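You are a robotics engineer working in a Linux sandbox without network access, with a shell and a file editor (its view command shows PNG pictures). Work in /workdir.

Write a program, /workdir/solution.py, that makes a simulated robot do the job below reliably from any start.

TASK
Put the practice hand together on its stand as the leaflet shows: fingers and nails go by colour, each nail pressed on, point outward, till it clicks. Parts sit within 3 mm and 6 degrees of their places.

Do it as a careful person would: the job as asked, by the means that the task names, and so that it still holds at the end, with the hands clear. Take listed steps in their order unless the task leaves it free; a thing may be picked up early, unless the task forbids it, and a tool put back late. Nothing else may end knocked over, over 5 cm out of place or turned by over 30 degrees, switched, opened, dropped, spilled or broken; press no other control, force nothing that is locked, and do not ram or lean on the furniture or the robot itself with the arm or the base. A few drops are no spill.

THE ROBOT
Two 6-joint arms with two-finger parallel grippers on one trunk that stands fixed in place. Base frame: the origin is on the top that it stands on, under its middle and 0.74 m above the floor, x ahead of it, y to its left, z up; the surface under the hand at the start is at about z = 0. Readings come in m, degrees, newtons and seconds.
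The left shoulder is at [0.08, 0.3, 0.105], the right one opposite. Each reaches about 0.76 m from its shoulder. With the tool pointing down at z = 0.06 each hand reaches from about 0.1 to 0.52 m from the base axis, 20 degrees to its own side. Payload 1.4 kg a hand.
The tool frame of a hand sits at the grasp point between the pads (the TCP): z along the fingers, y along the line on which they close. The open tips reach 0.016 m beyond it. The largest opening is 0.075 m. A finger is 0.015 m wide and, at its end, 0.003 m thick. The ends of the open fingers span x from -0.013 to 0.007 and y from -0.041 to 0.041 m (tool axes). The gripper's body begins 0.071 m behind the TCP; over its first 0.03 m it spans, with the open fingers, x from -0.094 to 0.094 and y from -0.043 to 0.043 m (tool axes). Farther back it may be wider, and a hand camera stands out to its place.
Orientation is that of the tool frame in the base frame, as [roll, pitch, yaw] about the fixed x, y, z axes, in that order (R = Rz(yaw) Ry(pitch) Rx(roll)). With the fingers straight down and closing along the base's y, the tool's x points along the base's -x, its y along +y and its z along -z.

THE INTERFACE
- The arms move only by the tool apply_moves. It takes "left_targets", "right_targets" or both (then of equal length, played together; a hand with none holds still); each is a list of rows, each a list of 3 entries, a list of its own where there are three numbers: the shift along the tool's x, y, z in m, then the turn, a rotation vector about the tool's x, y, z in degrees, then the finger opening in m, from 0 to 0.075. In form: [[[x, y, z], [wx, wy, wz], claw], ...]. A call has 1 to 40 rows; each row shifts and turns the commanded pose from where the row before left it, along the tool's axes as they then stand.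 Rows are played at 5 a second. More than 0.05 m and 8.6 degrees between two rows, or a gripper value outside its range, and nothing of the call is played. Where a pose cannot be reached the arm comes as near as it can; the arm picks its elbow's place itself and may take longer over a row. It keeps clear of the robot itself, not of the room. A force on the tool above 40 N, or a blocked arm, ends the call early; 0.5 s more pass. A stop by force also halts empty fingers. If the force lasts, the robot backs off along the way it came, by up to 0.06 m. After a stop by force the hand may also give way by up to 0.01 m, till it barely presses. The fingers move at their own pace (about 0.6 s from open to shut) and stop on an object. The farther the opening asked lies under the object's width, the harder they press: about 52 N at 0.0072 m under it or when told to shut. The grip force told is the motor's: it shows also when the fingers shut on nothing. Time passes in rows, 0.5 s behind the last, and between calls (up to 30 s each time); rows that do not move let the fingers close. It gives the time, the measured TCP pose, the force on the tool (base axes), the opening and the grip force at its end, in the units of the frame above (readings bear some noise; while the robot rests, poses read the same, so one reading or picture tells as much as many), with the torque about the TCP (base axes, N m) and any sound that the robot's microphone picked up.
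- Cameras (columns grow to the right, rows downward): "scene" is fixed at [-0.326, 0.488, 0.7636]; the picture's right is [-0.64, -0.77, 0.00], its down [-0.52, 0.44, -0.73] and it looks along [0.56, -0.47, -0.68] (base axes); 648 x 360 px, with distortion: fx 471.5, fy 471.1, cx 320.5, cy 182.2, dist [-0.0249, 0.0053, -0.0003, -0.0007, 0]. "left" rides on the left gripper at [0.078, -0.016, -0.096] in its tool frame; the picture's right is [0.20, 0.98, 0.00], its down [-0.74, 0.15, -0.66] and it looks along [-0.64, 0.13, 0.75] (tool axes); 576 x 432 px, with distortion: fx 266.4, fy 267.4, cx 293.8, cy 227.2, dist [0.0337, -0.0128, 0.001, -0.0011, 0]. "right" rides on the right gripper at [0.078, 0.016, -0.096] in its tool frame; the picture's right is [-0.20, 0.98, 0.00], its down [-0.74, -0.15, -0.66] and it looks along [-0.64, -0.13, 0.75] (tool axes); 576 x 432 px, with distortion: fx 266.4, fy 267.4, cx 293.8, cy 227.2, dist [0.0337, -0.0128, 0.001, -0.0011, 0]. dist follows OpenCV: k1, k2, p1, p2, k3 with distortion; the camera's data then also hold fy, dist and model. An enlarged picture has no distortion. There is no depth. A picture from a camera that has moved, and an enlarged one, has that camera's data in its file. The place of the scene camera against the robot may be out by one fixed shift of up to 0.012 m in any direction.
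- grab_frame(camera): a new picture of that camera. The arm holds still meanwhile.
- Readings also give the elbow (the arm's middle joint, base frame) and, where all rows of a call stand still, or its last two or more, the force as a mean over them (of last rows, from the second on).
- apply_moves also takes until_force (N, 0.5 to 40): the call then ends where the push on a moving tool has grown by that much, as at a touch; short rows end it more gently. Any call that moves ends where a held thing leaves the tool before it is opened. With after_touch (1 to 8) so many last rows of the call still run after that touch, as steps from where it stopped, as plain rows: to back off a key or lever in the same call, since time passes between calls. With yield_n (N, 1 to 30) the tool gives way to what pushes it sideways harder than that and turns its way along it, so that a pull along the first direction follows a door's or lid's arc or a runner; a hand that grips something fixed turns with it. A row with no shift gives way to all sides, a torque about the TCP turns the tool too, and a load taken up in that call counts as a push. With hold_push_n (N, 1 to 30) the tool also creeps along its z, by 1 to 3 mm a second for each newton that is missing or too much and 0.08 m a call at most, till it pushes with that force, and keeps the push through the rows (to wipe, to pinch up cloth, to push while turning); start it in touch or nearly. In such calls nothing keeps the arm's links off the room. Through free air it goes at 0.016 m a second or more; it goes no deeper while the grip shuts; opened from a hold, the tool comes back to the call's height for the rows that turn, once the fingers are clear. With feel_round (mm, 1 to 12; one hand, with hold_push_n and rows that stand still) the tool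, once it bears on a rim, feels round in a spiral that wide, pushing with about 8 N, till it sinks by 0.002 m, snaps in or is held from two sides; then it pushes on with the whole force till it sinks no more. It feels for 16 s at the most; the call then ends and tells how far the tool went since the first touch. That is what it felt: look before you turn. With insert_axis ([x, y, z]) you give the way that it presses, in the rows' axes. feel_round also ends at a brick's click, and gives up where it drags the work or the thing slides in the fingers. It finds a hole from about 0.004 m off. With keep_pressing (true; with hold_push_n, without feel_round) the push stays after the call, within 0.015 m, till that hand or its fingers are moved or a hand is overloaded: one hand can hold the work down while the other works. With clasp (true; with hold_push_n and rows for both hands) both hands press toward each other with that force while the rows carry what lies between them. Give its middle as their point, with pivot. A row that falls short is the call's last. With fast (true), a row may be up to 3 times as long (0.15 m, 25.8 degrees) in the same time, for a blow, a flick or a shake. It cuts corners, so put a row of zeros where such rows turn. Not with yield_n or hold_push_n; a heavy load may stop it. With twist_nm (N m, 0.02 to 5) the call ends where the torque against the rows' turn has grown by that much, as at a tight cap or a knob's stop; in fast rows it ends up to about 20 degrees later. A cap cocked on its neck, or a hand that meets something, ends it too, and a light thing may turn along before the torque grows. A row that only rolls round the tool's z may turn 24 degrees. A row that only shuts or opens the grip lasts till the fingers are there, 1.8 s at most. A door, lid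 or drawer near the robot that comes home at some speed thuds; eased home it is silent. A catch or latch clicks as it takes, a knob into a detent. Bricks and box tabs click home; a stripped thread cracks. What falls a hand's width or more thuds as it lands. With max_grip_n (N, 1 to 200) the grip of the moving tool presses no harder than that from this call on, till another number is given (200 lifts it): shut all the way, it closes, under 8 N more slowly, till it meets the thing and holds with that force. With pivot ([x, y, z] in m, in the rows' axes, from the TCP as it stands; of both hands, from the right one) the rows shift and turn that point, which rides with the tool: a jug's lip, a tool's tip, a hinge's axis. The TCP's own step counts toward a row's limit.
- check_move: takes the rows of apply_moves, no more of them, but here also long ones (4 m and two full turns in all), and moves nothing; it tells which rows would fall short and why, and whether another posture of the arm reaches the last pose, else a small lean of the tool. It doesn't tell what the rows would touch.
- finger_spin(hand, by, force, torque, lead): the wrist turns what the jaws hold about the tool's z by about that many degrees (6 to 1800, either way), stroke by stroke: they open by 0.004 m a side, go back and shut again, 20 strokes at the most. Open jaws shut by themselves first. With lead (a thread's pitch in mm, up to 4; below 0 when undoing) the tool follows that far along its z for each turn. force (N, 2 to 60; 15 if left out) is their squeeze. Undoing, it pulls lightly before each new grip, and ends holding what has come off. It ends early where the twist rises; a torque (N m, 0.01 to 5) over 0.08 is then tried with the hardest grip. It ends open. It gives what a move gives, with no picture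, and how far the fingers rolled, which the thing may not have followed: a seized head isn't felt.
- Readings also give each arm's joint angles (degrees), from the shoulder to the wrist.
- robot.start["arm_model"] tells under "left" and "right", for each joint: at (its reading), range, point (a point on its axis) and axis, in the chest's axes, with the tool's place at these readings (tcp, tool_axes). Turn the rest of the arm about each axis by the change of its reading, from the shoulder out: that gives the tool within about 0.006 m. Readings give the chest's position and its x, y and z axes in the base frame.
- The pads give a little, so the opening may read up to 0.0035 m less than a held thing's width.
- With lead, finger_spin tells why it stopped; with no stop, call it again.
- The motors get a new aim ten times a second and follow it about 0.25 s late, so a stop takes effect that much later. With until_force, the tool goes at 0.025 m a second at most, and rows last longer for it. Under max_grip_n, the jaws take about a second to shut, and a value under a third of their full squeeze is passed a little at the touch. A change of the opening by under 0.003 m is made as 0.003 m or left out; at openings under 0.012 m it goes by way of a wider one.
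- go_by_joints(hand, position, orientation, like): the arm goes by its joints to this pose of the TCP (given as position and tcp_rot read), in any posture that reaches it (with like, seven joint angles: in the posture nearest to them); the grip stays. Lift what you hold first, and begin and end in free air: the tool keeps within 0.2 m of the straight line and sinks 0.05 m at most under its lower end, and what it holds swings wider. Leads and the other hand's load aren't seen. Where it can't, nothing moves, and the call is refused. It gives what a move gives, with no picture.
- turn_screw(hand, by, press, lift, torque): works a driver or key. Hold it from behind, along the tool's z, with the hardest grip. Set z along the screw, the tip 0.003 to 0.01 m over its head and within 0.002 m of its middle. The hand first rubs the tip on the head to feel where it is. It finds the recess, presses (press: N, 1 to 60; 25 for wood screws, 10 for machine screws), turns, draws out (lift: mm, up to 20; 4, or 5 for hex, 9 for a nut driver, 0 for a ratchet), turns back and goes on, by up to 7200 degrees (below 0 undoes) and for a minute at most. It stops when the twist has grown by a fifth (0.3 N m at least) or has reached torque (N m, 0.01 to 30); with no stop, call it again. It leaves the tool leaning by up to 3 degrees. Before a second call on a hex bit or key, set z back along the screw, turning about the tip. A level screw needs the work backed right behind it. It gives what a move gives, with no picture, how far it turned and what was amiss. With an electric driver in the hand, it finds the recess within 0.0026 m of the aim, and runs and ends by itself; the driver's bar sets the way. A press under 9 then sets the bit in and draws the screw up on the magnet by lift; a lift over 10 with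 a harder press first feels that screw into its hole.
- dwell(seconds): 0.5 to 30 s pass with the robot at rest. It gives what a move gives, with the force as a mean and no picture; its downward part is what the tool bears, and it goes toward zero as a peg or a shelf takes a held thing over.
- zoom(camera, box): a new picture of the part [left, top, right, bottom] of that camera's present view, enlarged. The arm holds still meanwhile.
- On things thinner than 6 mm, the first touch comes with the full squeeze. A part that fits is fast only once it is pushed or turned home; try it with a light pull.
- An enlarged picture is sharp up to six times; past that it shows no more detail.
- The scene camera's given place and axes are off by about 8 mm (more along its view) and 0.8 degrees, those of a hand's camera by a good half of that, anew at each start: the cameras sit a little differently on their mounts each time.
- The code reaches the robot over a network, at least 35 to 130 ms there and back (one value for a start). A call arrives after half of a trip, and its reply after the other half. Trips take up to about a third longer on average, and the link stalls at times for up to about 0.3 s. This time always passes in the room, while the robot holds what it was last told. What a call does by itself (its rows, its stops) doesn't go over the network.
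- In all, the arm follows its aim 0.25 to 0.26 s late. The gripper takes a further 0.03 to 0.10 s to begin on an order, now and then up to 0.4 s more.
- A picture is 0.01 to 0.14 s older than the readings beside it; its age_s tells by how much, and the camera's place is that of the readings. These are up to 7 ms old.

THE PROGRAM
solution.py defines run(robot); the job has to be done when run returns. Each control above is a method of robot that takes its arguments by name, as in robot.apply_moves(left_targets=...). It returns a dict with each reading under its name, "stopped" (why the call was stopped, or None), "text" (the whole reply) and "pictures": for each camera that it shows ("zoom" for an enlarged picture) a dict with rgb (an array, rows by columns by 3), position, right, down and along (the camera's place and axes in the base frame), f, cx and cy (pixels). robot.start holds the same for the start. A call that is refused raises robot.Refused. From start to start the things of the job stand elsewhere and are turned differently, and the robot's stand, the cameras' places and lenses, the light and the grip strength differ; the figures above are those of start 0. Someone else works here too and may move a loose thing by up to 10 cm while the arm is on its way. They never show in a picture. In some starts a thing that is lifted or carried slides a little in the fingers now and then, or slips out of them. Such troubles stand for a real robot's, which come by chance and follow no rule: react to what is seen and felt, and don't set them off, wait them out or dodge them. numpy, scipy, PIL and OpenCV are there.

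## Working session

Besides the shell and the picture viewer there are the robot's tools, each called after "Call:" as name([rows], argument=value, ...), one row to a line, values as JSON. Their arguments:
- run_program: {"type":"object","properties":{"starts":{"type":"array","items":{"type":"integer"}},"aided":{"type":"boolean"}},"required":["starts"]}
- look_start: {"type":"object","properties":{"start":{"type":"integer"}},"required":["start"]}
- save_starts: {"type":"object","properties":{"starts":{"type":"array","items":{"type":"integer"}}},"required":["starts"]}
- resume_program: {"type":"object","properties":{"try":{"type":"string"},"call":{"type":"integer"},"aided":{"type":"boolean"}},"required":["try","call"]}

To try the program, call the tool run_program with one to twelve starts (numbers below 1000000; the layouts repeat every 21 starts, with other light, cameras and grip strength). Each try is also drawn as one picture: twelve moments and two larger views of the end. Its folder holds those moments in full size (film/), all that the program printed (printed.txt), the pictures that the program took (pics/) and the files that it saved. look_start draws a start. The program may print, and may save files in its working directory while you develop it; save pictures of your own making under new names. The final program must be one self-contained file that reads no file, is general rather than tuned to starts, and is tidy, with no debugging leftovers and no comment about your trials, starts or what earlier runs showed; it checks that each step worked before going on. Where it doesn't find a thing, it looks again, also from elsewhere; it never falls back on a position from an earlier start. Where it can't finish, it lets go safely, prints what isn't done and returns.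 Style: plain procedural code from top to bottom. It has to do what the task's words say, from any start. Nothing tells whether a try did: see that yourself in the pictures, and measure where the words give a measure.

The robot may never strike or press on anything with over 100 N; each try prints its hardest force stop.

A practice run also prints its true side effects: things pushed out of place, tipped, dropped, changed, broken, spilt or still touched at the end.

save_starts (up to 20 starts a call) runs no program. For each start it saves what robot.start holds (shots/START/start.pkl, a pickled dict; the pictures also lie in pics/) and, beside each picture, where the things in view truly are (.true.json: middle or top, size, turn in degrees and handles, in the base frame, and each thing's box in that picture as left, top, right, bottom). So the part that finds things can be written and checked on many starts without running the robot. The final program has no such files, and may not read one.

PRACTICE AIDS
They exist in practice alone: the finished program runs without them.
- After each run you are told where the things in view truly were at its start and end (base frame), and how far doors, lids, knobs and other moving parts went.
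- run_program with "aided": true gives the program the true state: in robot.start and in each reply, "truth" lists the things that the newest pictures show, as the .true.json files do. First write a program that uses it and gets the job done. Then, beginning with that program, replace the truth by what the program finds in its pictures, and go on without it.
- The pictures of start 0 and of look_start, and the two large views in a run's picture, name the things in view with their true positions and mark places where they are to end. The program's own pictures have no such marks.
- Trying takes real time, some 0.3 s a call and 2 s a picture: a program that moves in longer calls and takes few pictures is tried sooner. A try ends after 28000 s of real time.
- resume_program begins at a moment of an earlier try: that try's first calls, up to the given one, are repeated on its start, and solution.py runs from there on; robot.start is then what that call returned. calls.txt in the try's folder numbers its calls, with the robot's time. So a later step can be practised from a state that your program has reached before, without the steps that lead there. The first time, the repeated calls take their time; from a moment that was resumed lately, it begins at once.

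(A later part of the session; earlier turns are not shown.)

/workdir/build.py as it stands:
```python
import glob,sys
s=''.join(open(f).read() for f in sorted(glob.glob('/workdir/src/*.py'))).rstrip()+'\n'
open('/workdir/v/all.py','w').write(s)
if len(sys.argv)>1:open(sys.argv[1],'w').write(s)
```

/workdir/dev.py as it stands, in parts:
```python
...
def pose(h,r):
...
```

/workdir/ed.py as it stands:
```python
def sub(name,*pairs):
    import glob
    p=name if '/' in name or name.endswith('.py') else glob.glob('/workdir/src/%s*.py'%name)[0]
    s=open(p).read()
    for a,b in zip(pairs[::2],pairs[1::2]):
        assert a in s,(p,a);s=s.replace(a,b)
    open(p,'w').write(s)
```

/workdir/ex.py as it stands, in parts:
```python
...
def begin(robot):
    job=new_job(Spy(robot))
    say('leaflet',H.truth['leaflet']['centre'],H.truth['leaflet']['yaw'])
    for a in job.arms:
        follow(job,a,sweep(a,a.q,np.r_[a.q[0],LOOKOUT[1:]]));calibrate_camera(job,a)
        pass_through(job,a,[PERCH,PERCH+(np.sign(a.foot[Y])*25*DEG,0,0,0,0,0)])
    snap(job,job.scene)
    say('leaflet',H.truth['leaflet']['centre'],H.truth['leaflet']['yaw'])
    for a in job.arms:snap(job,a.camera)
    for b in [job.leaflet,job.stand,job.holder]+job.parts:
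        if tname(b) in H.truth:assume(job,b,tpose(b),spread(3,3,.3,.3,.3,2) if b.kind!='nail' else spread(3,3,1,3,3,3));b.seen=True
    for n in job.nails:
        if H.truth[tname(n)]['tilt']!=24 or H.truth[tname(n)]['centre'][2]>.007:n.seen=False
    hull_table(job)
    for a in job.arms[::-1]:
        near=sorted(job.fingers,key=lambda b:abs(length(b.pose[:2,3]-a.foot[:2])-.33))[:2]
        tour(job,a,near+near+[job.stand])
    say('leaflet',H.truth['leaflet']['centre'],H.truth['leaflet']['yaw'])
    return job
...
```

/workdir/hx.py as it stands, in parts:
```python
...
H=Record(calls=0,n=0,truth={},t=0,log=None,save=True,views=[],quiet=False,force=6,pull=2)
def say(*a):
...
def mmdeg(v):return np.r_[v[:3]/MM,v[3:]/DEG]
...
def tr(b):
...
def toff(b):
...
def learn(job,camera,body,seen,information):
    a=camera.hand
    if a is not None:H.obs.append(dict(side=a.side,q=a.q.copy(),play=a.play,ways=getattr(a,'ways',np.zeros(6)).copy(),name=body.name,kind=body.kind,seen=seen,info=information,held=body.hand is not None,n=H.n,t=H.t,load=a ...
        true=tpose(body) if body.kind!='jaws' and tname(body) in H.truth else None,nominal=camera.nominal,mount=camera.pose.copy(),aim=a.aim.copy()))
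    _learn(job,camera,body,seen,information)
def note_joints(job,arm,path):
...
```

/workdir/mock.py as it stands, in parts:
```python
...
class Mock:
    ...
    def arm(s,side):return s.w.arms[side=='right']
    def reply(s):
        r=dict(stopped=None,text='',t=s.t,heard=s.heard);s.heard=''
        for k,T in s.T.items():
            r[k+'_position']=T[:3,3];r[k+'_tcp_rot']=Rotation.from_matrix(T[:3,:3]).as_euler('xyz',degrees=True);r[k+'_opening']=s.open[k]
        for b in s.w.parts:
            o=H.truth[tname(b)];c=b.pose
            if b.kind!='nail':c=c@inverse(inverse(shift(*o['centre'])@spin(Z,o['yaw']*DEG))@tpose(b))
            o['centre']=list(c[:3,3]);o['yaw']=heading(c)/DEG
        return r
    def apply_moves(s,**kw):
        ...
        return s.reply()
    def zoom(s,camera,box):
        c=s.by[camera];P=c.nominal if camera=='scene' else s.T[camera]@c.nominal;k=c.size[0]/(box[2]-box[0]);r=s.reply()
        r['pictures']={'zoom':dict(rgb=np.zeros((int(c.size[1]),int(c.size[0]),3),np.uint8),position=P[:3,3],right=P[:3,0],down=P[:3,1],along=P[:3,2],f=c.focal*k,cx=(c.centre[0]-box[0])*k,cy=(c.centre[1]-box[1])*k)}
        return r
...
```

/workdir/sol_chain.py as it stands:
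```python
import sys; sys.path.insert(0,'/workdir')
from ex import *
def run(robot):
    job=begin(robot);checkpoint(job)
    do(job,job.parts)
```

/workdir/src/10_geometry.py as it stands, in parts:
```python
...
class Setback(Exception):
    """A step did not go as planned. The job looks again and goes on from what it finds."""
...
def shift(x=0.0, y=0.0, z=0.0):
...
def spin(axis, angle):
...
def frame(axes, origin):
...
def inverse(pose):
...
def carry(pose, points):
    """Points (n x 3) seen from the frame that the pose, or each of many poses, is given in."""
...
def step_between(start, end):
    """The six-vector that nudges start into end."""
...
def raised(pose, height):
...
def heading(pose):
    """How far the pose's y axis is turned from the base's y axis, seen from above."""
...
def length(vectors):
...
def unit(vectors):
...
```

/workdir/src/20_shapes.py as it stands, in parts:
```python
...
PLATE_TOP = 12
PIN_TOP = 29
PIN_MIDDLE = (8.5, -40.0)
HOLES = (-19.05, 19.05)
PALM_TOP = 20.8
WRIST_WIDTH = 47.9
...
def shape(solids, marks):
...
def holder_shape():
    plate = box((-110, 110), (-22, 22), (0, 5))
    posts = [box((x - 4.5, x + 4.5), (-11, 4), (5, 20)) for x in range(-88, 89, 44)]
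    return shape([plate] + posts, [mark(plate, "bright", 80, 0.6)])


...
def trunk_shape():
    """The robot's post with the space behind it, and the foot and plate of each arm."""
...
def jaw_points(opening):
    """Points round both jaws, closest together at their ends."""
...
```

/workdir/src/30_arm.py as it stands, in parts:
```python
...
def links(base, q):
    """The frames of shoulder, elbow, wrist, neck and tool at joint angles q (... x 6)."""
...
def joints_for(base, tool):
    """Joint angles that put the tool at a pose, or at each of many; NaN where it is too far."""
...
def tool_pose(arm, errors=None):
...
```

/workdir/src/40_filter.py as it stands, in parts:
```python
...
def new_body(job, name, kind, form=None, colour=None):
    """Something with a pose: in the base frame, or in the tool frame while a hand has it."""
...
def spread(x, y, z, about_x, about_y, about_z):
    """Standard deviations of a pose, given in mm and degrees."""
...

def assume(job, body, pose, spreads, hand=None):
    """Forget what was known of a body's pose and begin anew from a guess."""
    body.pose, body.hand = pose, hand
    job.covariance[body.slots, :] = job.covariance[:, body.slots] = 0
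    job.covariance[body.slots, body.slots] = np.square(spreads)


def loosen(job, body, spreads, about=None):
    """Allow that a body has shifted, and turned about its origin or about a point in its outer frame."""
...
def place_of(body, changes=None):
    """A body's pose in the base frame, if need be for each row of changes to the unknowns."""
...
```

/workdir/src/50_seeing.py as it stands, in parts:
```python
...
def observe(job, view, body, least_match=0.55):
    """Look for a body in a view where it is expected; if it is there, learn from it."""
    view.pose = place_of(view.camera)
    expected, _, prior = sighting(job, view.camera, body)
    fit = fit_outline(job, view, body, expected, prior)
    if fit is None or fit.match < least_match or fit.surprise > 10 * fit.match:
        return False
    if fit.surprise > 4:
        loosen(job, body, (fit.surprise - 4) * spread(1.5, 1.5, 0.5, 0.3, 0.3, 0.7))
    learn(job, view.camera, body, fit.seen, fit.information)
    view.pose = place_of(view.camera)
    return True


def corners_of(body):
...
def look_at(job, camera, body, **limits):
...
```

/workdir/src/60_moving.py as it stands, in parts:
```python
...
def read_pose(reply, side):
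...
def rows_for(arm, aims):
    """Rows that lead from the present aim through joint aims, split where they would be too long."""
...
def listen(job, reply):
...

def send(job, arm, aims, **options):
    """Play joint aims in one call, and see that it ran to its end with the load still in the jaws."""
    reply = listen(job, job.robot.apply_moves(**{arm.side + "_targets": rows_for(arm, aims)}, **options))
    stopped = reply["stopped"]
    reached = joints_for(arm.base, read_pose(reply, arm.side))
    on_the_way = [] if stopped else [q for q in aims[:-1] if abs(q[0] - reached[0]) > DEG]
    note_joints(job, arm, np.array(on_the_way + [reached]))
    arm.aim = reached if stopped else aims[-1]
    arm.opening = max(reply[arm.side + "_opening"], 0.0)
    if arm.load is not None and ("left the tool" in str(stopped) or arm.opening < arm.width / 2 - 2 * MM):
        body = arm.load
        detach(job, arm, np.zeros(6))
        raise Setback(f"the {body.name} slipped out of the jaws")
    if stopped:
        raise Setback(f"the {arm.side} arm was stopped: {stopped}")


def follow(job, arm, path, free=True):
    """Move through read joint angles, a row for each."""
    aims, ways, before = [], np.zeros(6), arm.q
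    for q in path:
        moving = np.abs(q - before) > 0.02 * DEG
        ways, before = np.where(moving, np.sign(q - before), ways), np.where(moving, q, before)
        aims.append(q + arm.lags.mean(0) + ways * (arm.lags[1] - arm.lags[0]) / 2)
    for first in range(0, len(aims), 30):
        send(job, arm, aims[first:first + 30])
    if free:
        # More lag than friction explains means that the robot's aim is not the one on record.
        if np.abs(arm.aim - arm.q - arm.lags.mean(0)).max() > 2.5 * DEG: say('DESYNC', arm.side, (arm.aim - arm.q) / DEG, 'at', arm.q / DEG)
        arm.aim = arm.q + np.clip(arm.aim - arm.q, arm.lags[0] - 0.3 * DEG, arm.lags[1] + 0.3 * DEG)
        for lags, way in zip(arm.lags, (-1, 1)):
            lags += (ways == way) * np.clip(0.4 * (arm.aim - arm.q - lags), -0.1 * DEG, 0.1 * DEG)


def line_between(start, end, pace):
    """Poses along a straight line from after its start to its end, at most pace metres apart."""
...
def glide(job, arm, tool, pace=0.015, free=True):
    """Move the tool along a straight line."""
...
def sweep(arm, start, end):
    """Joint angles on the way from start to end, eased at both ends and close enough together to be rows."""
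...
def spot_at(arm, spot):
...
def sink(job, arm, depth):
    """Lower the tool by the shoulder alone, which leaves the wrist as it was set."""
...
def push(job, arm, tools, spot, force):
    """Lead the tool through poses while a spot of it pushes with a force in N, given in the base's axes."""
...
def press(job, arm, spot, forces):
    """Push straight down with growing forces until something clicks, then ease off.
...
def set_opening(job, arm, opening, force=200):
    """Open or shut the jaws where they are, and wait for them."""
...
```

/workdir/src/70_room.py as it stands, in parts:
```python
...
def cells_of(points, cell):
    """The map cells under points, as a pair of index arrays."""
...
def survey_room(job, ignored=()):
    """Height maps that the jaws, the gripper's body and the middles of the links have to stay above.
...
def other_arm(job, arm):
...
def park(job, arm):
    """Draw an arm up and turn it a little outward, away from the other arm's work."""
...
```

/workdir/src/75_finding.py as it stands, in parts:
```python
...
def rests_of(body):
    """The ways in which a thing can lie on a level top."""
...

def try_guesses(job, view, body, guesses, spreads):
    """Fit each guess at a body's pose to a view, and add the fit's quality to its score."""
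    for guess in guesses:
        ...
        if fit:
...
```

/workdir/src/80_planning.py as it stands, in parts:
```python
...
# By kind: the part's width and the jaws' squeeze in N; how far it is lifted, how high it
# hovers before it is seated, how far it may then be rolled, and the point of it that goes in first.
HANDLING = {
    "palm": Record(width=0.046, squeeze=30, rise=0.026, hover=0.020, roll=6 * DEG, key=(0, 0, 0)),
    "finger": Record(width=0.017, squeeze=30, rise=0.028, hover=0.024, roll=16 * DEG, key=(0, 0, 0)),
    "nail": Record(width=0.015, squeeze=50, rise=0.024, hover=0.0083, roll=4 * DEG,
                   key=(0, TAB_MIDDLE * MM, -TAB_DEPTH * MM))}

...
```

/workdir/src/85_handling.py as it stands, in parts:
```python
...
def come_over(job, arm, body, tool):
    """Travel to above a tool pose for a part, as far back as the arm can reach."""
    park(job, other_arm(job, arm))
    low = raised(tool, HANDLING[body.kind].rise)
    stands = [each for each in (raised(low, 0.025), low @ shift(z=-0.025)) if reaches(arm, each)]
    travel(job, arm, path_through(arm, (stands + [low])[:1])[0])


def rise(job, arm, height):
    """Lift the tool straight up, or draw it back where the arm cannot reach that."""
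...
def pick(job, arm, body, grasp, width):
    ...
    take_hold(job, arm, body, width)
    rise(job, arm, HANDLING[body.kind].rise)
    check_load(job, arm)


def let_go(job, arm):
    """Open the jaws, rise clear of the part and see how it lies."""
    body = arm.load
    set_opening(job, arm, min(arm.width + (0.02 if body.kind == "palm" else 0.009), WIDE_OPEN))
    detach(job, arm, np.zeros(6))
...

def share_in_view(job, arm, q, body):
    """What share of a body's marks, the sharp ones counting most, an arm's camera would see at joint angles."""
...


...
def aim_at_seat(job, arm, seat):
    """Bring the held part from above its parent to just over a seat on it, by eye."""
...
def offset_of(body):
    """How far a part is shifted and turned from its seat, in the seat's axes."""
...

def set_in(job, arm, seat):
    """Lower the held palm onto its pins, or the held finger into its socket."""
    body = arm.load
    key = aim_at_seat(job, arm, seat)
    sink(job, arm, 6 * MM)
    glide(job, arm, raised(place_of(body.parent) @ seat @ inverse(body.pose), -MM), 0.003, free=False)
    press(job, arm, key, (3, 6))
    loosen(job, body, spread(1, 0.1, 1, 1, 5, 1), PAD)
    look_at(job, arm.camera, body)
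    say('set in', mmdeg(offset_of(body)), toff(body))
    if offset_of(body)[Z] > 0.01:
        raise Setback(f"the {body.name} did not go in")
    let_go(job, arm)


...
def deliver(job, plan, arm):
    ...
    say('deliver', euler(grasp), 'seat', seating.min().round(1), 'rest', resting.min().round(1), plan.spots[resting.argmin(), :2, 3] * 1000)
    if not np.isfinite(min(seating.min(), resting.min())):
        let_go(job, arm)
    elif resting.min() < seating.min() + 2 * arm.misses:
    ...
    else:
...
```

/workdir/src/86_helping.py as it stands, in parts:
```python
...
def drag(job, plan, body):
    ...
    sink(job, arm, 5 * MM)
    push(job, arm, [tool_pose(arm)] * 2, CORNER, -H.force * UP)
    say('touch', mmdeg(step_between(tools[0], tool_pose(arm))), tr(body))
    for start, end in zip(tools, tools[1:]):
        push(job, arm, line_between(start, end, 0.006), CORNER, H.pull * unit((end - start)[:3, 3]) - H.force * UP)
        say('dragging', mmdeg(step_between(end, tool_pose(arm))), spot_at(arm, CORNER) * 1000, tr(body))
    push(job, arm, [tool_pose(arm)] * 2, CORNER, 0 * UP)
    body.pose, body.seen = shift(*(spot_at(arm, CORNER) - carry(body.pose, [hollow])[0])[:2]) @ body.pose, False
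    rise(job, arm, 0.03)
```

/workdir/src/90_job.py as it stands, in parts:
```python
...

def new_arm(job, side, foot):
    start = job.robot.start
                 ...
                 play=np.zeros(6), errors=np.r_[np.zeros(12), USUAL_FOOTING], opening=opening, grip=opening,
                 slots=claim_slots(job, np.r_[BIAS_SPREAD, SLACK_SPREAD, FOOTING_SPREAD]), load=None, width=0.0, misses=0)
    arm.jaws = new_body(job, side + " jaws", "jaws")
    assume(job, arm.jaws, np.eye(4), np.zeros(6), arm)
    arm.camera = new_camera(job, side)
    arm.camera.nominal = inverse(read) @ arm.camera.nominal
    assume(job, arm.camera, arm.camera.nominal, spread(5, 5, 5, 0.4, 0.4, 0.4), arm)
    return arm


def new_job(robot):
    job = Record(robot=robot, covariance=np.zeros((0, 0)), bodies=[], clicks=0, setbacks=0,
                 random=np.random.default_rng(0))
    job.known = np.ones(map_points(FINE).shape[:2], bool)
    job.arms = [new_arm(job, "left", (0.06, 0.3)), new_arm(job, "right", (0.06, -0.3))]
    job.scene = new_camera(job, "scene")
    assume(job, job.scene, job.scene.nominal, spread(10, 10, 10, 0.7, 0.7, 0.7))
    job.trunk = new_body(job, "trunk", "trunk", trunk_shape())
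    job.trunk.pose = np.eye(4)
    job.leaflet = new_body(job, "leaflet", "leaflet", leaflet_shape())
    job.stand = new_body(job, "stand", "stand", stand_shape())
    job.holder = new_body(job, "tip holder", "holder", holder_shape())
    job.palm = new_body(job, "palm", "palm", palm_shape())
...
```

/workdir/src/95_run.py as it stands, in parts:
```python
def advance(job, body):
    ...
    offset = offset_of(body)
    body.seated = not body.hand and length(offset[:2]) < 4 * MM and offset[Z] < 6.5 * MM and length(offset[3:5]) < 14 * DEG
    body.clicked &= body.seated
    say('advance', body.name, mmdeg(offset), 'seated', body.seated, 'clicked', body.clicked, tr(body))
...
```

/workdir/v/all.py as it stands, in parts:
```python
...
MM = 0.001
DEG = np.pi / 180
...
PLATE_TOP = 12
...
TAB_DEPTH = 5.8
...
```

```bash
cd /workdir && cat > e1.py <<'EOF'
from ed import sub
sub('60',
'''def send(job, arm, aims, **options):
    """Play joint aims in one call, and see that it ran to its end with the load still in the jaws."""
    reply = listen(job, job.robot.apply_moves(**{arm.side + "_targets": rows_for(arm, aims)}, **options))
    stopped = reply["stopped"]
''','''def renew_aim(job, arm):
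    """Rows are steps from the robot's aim, so give it an aim that is known, right where the arm is."""
    arm.aim = arm.q + arm.lags.mean(0)
    tool = links(arm.base, arm.aim)[-1]
    try:
        reply = job.robot.go_by_joints(
            hand=arm.side, position=tool[:3, 3].tolist(), like=list(arm.angles),
            orientation=Rotation.from_matrix(tool[:3, :3]).as_euler("xyz", degrees=True).tolist())
    except job.robot.Refused as refusal:
        say('REFUSED', refusal)
        return
    note_joints(job, arm, joints_for(arm.base, read_pose(reply, arm.side)))
    say('renewed', arm.side, ((arm.aim - arm.q) / DEG).round(2).tolist())


def send(job, arm, aims, **options):
    """Play joint aims in one call, and see that it ran to its end with the load still in the jaws."""
    reply = listen(job, job.robot.apply_moves(**{arm.side + "_targets": rows_for(arm, aims)}, **options))
    stopped, fell_short = reply["stopped"], "out of reach" in reply["text"]
''',
'''on_the_way = [] if stopped else''','''on_the_way = [] if stopped or fell_short else''',
'''    arm.opening = max(reply[arm.side + "_opening"], 0.0)
''','''    arm.angles, arm.opening = reply[arm.side + "_joint angles"], max(reply[arm.side + "_opening"], 0.0)
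    if fell_short and not stopped:
        renew_aim(job, arm)
''',
'''    if stopped:
        raise Setback(f"the {arm.side} arm was stopped: {stopped}")
''','''    if stopped or fell_short:
        raise Setback(f"the {arm.side} arm stopped short")
''',
'''        # More lag than friction explains means that the robot's aim is not the one on record.
        if np.abs(arm.aim - arm.q - arm.lags.mean(0)).max() > 2.5 * DEG: say('DESYNC', arm.side, (arm.aim - arm.q) / DEG, 'at', arm.q / DEG)
        arm.aim = arm.q + np.clip(arm.aim - arm.q, arm.lags[0] - 0.3 * DEG, arm.lags[1] + 0.3 * DEG)
        for lags, way in zip(arm.lags, (-1, 1)):
            lags += (ways == way) * np.clip(0.4 * (arm.aim - arm.q - lags), -0.1 * DEG, 0.1 * DEG)
''','''        if trails_by(arm) > DEG:
            say('TRAILS', arm.side, (arm.aim - arm.q) / DEG, 'at', arm.q / DEG)
            send(job, arm, [arm.aim] * 3)
        if trails_by(arm) > 3 * DEG:
            say('DESYNC', arm.side, (arm.aim - arm.q) / DEG, 'at', arm.q / DEG)
            renew_aim(job, arm)
            raise Setback(f"the {arm.side} arm was held up")
        for lags, way in zip(arm.lags, (-1, 1)):
            lags += (ways == way) * np.clip(0.4 * (arm.aim - arm.q - lags), -0.1 * DEG, 0.1 * DEG)
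''',
'''def follow(job, arm, path, free=True):''','''def trails_by(arm):
    return np.abs(arm.aim - arm.q - arm.lags.mean(0)).max()


def follow(job, arm, path, free=True):''')
sub('90',
'''load=None, width=0.0, misses=0)''','''load=None, width=0.0, misses=0,
                 angles=start[side + "_joint angles"])''',
'''    assume(job, arm.jaws, np.eye(4), np.zeros(6), arm)
''','''    assume(job, arm.jaws, np.eye(4), np.zeros(6), arm)
    learn(job, job.trunk, arm.jaws, read, certainty(2.5, 2.5, 2.5, np.inf, np.inf, np.inf))
''',
'''    job.arms = [new_arm(job, "left", (0.06, 0.3)), new_arm(job, "right", (0.06, -0.3))]
''','''    job.trunk = new_body(job, "trunk", "trunk", trunk_shape())
    job.trunk.pose = np.eye(4)
    new_arm(job, "left", (0.06, 0.3))
    new_arm(job, "right", (0.06, -0.3))
''',
'''    job.trunk = new_body(job, "trunk", "trunk", trunk_shape())
    job.trunk.pose = np.eye(4)
    job.leaflet''','''    job.leaflet''',
'bodies=[], clicks','bodies=[], arms=[], clicks',
'''    arm.jaws = new_body''','''    job.arms.append(arm)
    arm.jaws = new_body''',
'''0.4, 0.4, 0.4), arm)
    return arm
''','''0.4, 0.4, 0.4), arm)
''','def new_arm(','def add_arm(','    new_arm(','    add_arm(')
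sub('40',
'''def assume(job''','''def certainty(*deviations):
    """The information matrix for standard deviations of a pose in mm and degrees."""
    return np.diag(spread(*deviations) ** -2)


def assume(job''')
sub('50',
'''(fit.surprise - 4) * spread(1.5, 1.5, 0.5, 0.3, 0.3, 0.7))''','''(fit.surprise - 4) * (spread(1, 1, 1, 1, 1, 1) if body.hand else spread(1.5, 1.5, 0, 0, 0, 0.7)))''')
sub('75',
'''def try_guesses(''','''def floors_under(job, point):
    """The heights of the level tops that a thing round a point may lie on."""
    floors = [0.0]
    for body, height, border in ((job.stand, PLATE_TOP, 0.015), (job.holder, HOLDER_TOP, 0.015)):
        if body.pose is not None:
            outside = (np.abs(carry(inverse(body.pose), [point])[0]) - body.shape.corners.max(0))[:2].max()
            floors = floors * bool(outside > -border) + [height * MM] * bool(outside < border)
    return floors


def resting_poses(job, body, point, turn):
    """The poses in which a thing can lie over a point with its y axis turned by an angle."""
    floors = floors_under(job, point) if body.parent else [0.0]
    rests = [raised(rest, floor) for floor in floors for rest in rests_of(body)]
    if body.kind == "nail" and HOLDER_TOP * MM in floors:
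        rests.append(shift(z=POST_TOP * MM))
    return shift(*point[:2]) @ spin(Z, turn) @ np.array(rests)


def settle(job, body):
    """Take in that a thing which was seen in its seat, or lying on a top, is borne by it."""
    if body.seated:
        learn(job, body.parent, body, body.seat, HANDLING[body.kind].fit)
        return
    rests = resting_poses(job, body, body.pose[:3, 3], heading(body.pose))
    tilt = 5 if body.kind == "nail" else 0.2
    misses = length((step_between(body.pose, rests) / spread(1, 1, 4, 8 + tilt, 8 + tilt, 1))[:, 2:5])
    if misses.min() < 1:
        learn(job, job.trunk, body, rests[misses.argmin()], certainty(np.inf, np.inf, 0.2 + tilt / 10, tilt, tilt, np.inf))


def try_guesses(''')
sub('20','PIN_TOP = 29\n','PIN_TOP = 29\nHOLDER_TOP = 5\nPOST_TOP = 20\n','(-22, 22), (0, 5))','(-22, 22), (0, HOLDER_TOP))','(-11, 4), (5, 20))','(-11, 4), (HOLDER_TOP, POST_TOP))')
sub('80',
'''# hovers before it is seated, how far it may then be rolled, and the point of it that goes in first.''',
'''# hovers before it is seated, how far it may then be rolled, the point of it that goes in first,
# and how closely its seat holds it.''',
'''roll=6 * DEG, key=(0, 0, 0)),''','''roll=6 * DEG, key=(0, 0, 0),
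                   fit=certainty(0.6, 0.6, 0.15, 0.15, 0.15, 1)),''',
'''roll=16 * DEG, key=(0, 0, 0)),''','''roll=16 * DEG, key=(0, 0, 0),
                     fit=certainty(0.7, 0.7, 0.15, 0.3, 0.5, np.inf)),''',
'''-TAB_DEPTH * MM))}''','''-TAB_DEPTH * MM), fit=certainty(0.5, 0.7, 2, 3, 3, 4))}''')
sub('85',
'''    rise(job, arm, HANDLING[body.kind].rise)
    set_opening(job, arm, max(arm.grip, 0.05))
    body.seen = look_at(job, arm.camera, body)
''','''    rise(job, arm, HANDLING[body.kind].rise)
    set_opening(job, arm, max(arm.grip, 0.05))
    body.seen = look_at(job, arm.camera, body)
    if body.seen:
        body.seated = in_seat(body)
        say('review', body.name, mmdeg(offset_of(body)), toff(body))
        settle(job, body)
''',
'''def share_in_view(''','''def lower_load(job, arm):
    """Set the load down on whatever lies straight below it."""
    points = np.vstack([corners_of(arm.load), carry(tool_pose(arm), jaw_points(arm.opening))])
    drop = (points[:, Z] - survey_room(job).jaws[cells_of(points, FINE)]).min() - 3 * MM
    rise(job, arm, -drop)
    let_go(job, arm)


def share_in_view(''',
'''    park(job, other_arm(job, arm))
    steps = job''','''    park(job, other_arm(job, arm))
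    loosen(job, body.parent, spread(0.7, 0.7, 0, 0, 0, 0.4))
    steps = job''',
'''def set_in(job, arm, seat):
    """Lower the held palm onto its pins, or the held finger into its socket."""
    body = arm.load
    key = aim_at_seat(job, arm, seat)
    sink(job, arm, 6 * MM)
    glide(job, arm, raised(place_of(body.parent) @ seat @ inverse(body.pose), -MM), 0.003, free=False)
    press(job, arm, key, (3, 6))
    loosen(job, body, spread(1, 0.1, 1, 1, 5, 1), PAD)
    look_at(job, arm.camera, body)
    say('set in', mmdeg(offset_of(body)), toff(body))
    if offset_of(body)[Z] > 0.01:
        raise Setback(f"the {body.name} did not go in")
    let_go(job, arm)
''','''def in_seat(body):
    if body.parent is None or body.parent.pose is None or body.hand:
        return False
    offset = offset_of(body)
    return length(offset[:2]) < 4 * MM and offset[Z] < 6.5 * MM and length(offset[3:5]) < 14 * DEG


def set_in(job, arm, seat):
    """Lower the held palm onto its pins, or the held finger into its socket; where it sticks, try a little aside."""
    body = arm.load
    for across, along in ((0, 0), (0, 0), (1.8, 0), (-1.8, 0), (0, 1.8), (0, -1.8)):
        key = aim_at_seat(job, arm, shift(across * MM, along * MM) @ seat)
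        sink(job, arm, 6 * MM)
        glide(job, arm, raised(place_of(body.parent) @ seat @ inverse(body.pose), -MM), 0.003, free=False)
        press(job, arm, key, (3, 6))
        if body.kind == "finger":
            loosen(job, body, spread(1, 0.1, 1, 1, 5, 1), PAD)
            look_at(job, arm.camera, body)
        say('set in', across, along, mmdeg(offset_of(body)), toff(body))
        if offset_of(body)[Z] < 8 * MM:
            let_go(job, arm)
            return
        loosen(job, body.parent, spread(1, 1, 0, 0, 0, 0.5))
        glide(job, arm, raised(place_of(body.parent) @ seat @ inverse(body.pose), HANDLING[body.kind].rise), 0.006, free=False)
    raise Setback(f"the {body.name} did not go in")
''',
'''resting.min())):
        let_go(job, arm)''','''resting.min())):
        lower_load(job, arm)''')
sub('95',
'''    body.seated = not body.hand and length(offset[:2]) < 4 * MM and offset[Z] < 6.5 * MM and length(offset[3:5]) < 14 * DEG
''','''    body.seated = in_seat(body)
''')
sub('86','''        push(job, arm, line_between(start, end, 0.006), CORNER, H.pull * unit((end - start)[:3, 3]) - H.force * UP)
''','''        push(job, arm, line_between(start, end, 0.006), CORNER, 2 * unit((end - start)[:3, 3]) - 6 * UP)
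''','-H.force * UP)','-6 * UP)',
'''spot_at(arm, CORNER) * 1000, tr(body))
''','''spot_at(arm, CORNER) * 1000, tr(body))
        if spot_at(arm, CORNER)[Z] < 8 * MM:
            break
''')
sub('mock.py',"r[k+'_opening']=s.open[k]","r[k+'_opening']=s.open[k];r[k+'_joint angles']=[0]*7",
"    def zoom(s,camera,box):","""    def go_by_joints(s,hand,position,orientation,like):
        s.T[hand]=frame(Rotation.from_euler('xyz',orientation,degrees=True).as_matrix(),position);return s.reply()
    def zoom(s,camera,box):""")
sub('ex.py',"        follow(job,a,sweep(a,a.q,np.r_[a.q[0],LOOKOUT[1:]]));","        renew_aim(job,a);follow(job,a,sweep(a,a.q,np.r_[a.q[0],LOOKOUT[1:]]));",
"    b.seen=True\nhx.find","    b.seen=True;b.seated=in_seat(b);settle(job,b)\nhx.find")
sub('hx.py',"    if a is not None:H.obs","    if a is not None and camera.kind=='camera':H.obs")
EOF
python3 e1.py && python3 build.py && cp sol_chain.py solution.py && python3 mock.py 19 20 1
```

```text
19 calls 396 robot s 308 cpu 21 +++++++++++
20 calls 447 robot s 371 cpu 22 +++++++++++
1 calls 515 robot s 447 cpu 31 +++++++++++
```

Call:
run_program(starts=[19,20,1], aided=true)

```text
start 19: the program ran to its end; ended at 1057 s after 981 calls; force stops 0; side effects: none; picture: runs/033_start19/film.png
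truly, at the start (base frame, m): hand stand middle [0.288, 0.171, 0.015], turned 88.0 degrees; practice palm middle [0.299, 0.395, 0.011], turned 114.0 degrees; red ball thumb middle [0.144, -0.15, 0.008], turned -74.0 degrees; yellow ball finger middle [0.303, -0.005, 0.008], turned -71.0 degrees; green ball finger middle [0.264, -0.318, 0.008], turned 0.0 degrees; blue ball finger middle [0.172, -0.007, 0.008], turned 72.0 degrees; purple ball finger middle [0.237, -0.184, 0.008], turned 124.0 degrees; red almond nail middle [0.266, -0.104, 0.006], turned 94.0 degrees; yellow almond nail middle [0.358, -0.319, 0.006], turned 8.0 degrees; green almond nail middle [0.343, -0.063, 0.02], turned 90.0 degrees; blue almond nail middle [0.418, -0.084, 0.006], turned -7.0 degrees; purple almond nail middle [0.245, -0.238, 0.006], turned 53.0 degrees; tip holder middle [0.347, -0.155, 0.01], turned 90.0 degrees; leaflet middle [0.598, 0.039, 0.133], turned -77.0 degrees; tall glass middle [0.69, -0.449, 0.075], turned -90.0 degrees
truly, at the end (base frame, m): hand stand middle [0.288, 0.171, 0.015], turned 88.0 degrees; practice palm middle [0.33, 0.17, 0.023], turned 87.0 degrees; red ball thumb middle [0.307, 0.11, 0.02], turned 149.0 degrees; yellow ball finger middle [0.238, 0.137, 0.02], turned 109.0 degrees; green ball finger middle [0.226, 0.17, 0.02], turned 91.0 degrees; blue ball finger middle [0.235, 0.202, 0.02], turned 75.0 degrees; purple ball finger middle [0.258, 0.228, 0.02], turned 56.0 degrees; red almond nail middle [0.295, 0.089, 0.023], turned 149.0 degrees; yellow almond nail middle [0.206, 0.126, 0.023], turned 110.0 degrees; green almond nail middle [0.188, 0.156, 0.017], turned 87.0 degrees; blue almond nail middle [0.418, -0.084, 0.006], turned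 -7.0 degrees; purple almond nail middle [0.245, -0.238, 0.006], turned 53.0 degrees; tip holder middle [0.347, -0.155, 0.01], turned 90.0 degrees; leaflet middle [0.598, 0.039, 0.133], turned -77.0 degrees

start 20: the program ran to its end; ended at 903 s after 754 calls; force stops 0; side effects: none; picture: runs/033_start20/film.png
truly, at the start (base frame, m): hand stand middle [0.323, -0.007, 0.015], turned 90.0 degrees; practice palm middle [0.327, 0.226, 0.011], turned 9.0 degrees; red ball thumb middle [0.429, -0.23, 0.008], turned 6.0 degrees; yellow ball finger middle [0.132, -0.167, 0.008], turned 166.0 degrees; green ball finger middle [0.207, -0.424, 0.008], turned -59.0 degrees; blue ball finger middle [0.126, -0.044, 0.008], turned 177.0 degrees; purple ball finger middle [0.224, -0.272, 0.008], turned 109.0 degrees; red almond nail middle [0.281, -0.179, 0.006], turned 110.0 degrees; yellow almond nail middle [0.209, -0.341, 0.006], turned 135.0 degrees; green almond nail middle [0.348, -0.144, 0.006], turned -30.0 degrees; blue almond nail middle [0.24, -0.191, 0.006], turned -75.0 degrees; purple almond nail middle [0.287, -0.246, 0.006], turned 22.0 degrees; tip holder middle [0.35, -0.272, 0.01], turned 90.0 degrees; leaflet middle [0.6, -0.039, 0.133], turned -91.0 degrees; tall glass middle [0.69, -0.549, 0.075], turned -90.0 degrees; art brush middle [0.697, -0.568, 0.126], turned -72.0 degrees
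truly, at the end (base frame, m): hand stand middle [0.324, -0.007, 0.015], turned 90.0 degrees; practice palm middle [0.366, -0.007, 0.023], turned 90.0 degrees; yellow ball finger middle [0.274, -0.043, 0.02], turned 110.0 degrees; green ball finger middle [0.262, -0.011, 0.02], turned 93.0 degrees; yellow almond nail middle [0.242, -0.055, 0.023], turned 110.0 degrees; green almond nail middle [0.225, -0.029, 0.017], turned 94.0 degrees; purple almond nail middle [0.287, -0.246, 0.006], turned 22.0 degrees; tip holder middle [0.35, -0.272, 0.01], turned 90.0 degrees; leaflet middle [0.6, -0.039, 0.133], turned -91.0 degrees

start 1: the program ran to its end; ended at 474 s after 300 calls; force stops 0; side effects: none; picture: runs/033_start1/film.png
truly, at the start (base frame, m): hand stand middle [0.508, -0.066, 0.015], turned 9.0 degrees; practice palm middle [0.712, 0.081, 0.011], turned -6.0 degrees; red ball thumb middle [0.04, 0.122, 0.008], turned -101.0 degrees; yellow ball finger middle [0.3, 0.124, 0.008], turned 8.0 degrees; green ball finger middle [0.092, -0.014, 0.008], turned -22.0 degrees; blue ball finger middle [0.352, 0.148, 0.008], turned 15.0 degrees; purple ball finger middle [0.226, 0.085, 0.008], turned 3.0 degrees; red almond nail middle [0.336, 0.011, 0.006], turned -155.0 degrees; yellow almond nail middle [0.176, 0.032, 0.006], turned 51.0 degrees; green almond nail middle [0.377, 0.07, 0.006], turned 52.0 degrees; blue almond nail middle [0.277, -0.236, 0.006], turned 4.0 degrees; purple almond nail middle [0.203, -0.147, 0.006], turned 79.0 degrees; leaflet middle [0.58, -0.344, 0.133], turned 175.0 degrees; tip holder middle [0.245, -0.047, 0.01], turned 0.0 degrees
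truly, at the end (base frame, m): hand stand middle [0.508, -0.066, 0.015], turned 9.0 degrees; practice palm middle [0.695, 0.014, 0.011], turned -19.0 degrees; red ball thumb middle [0.04, 0.122, 0.008], turned -101.0 degrees; yellow ball finger middle [0.3, 0.124, 0.008], turned 8.0 degrees; blue ball finger middle [0.352, 0.148, 0.008], turned 15.0 degrees; purple ball finger middle [0.226, 0.085, 0.008], turned 3.0 degrees; green almond nail middle [0.377, 0.07, 0.006], turned 52.0 degrees; blue almond nail middle [0.277, -0.236, 0.006], turned 4.0 degrees; purple almond nail middle [0.203, -0.147, 0.006], turned 79.0 degrees; leaflet middle [0.58, -0.344, 0.133], turned 175.0 degrees
```

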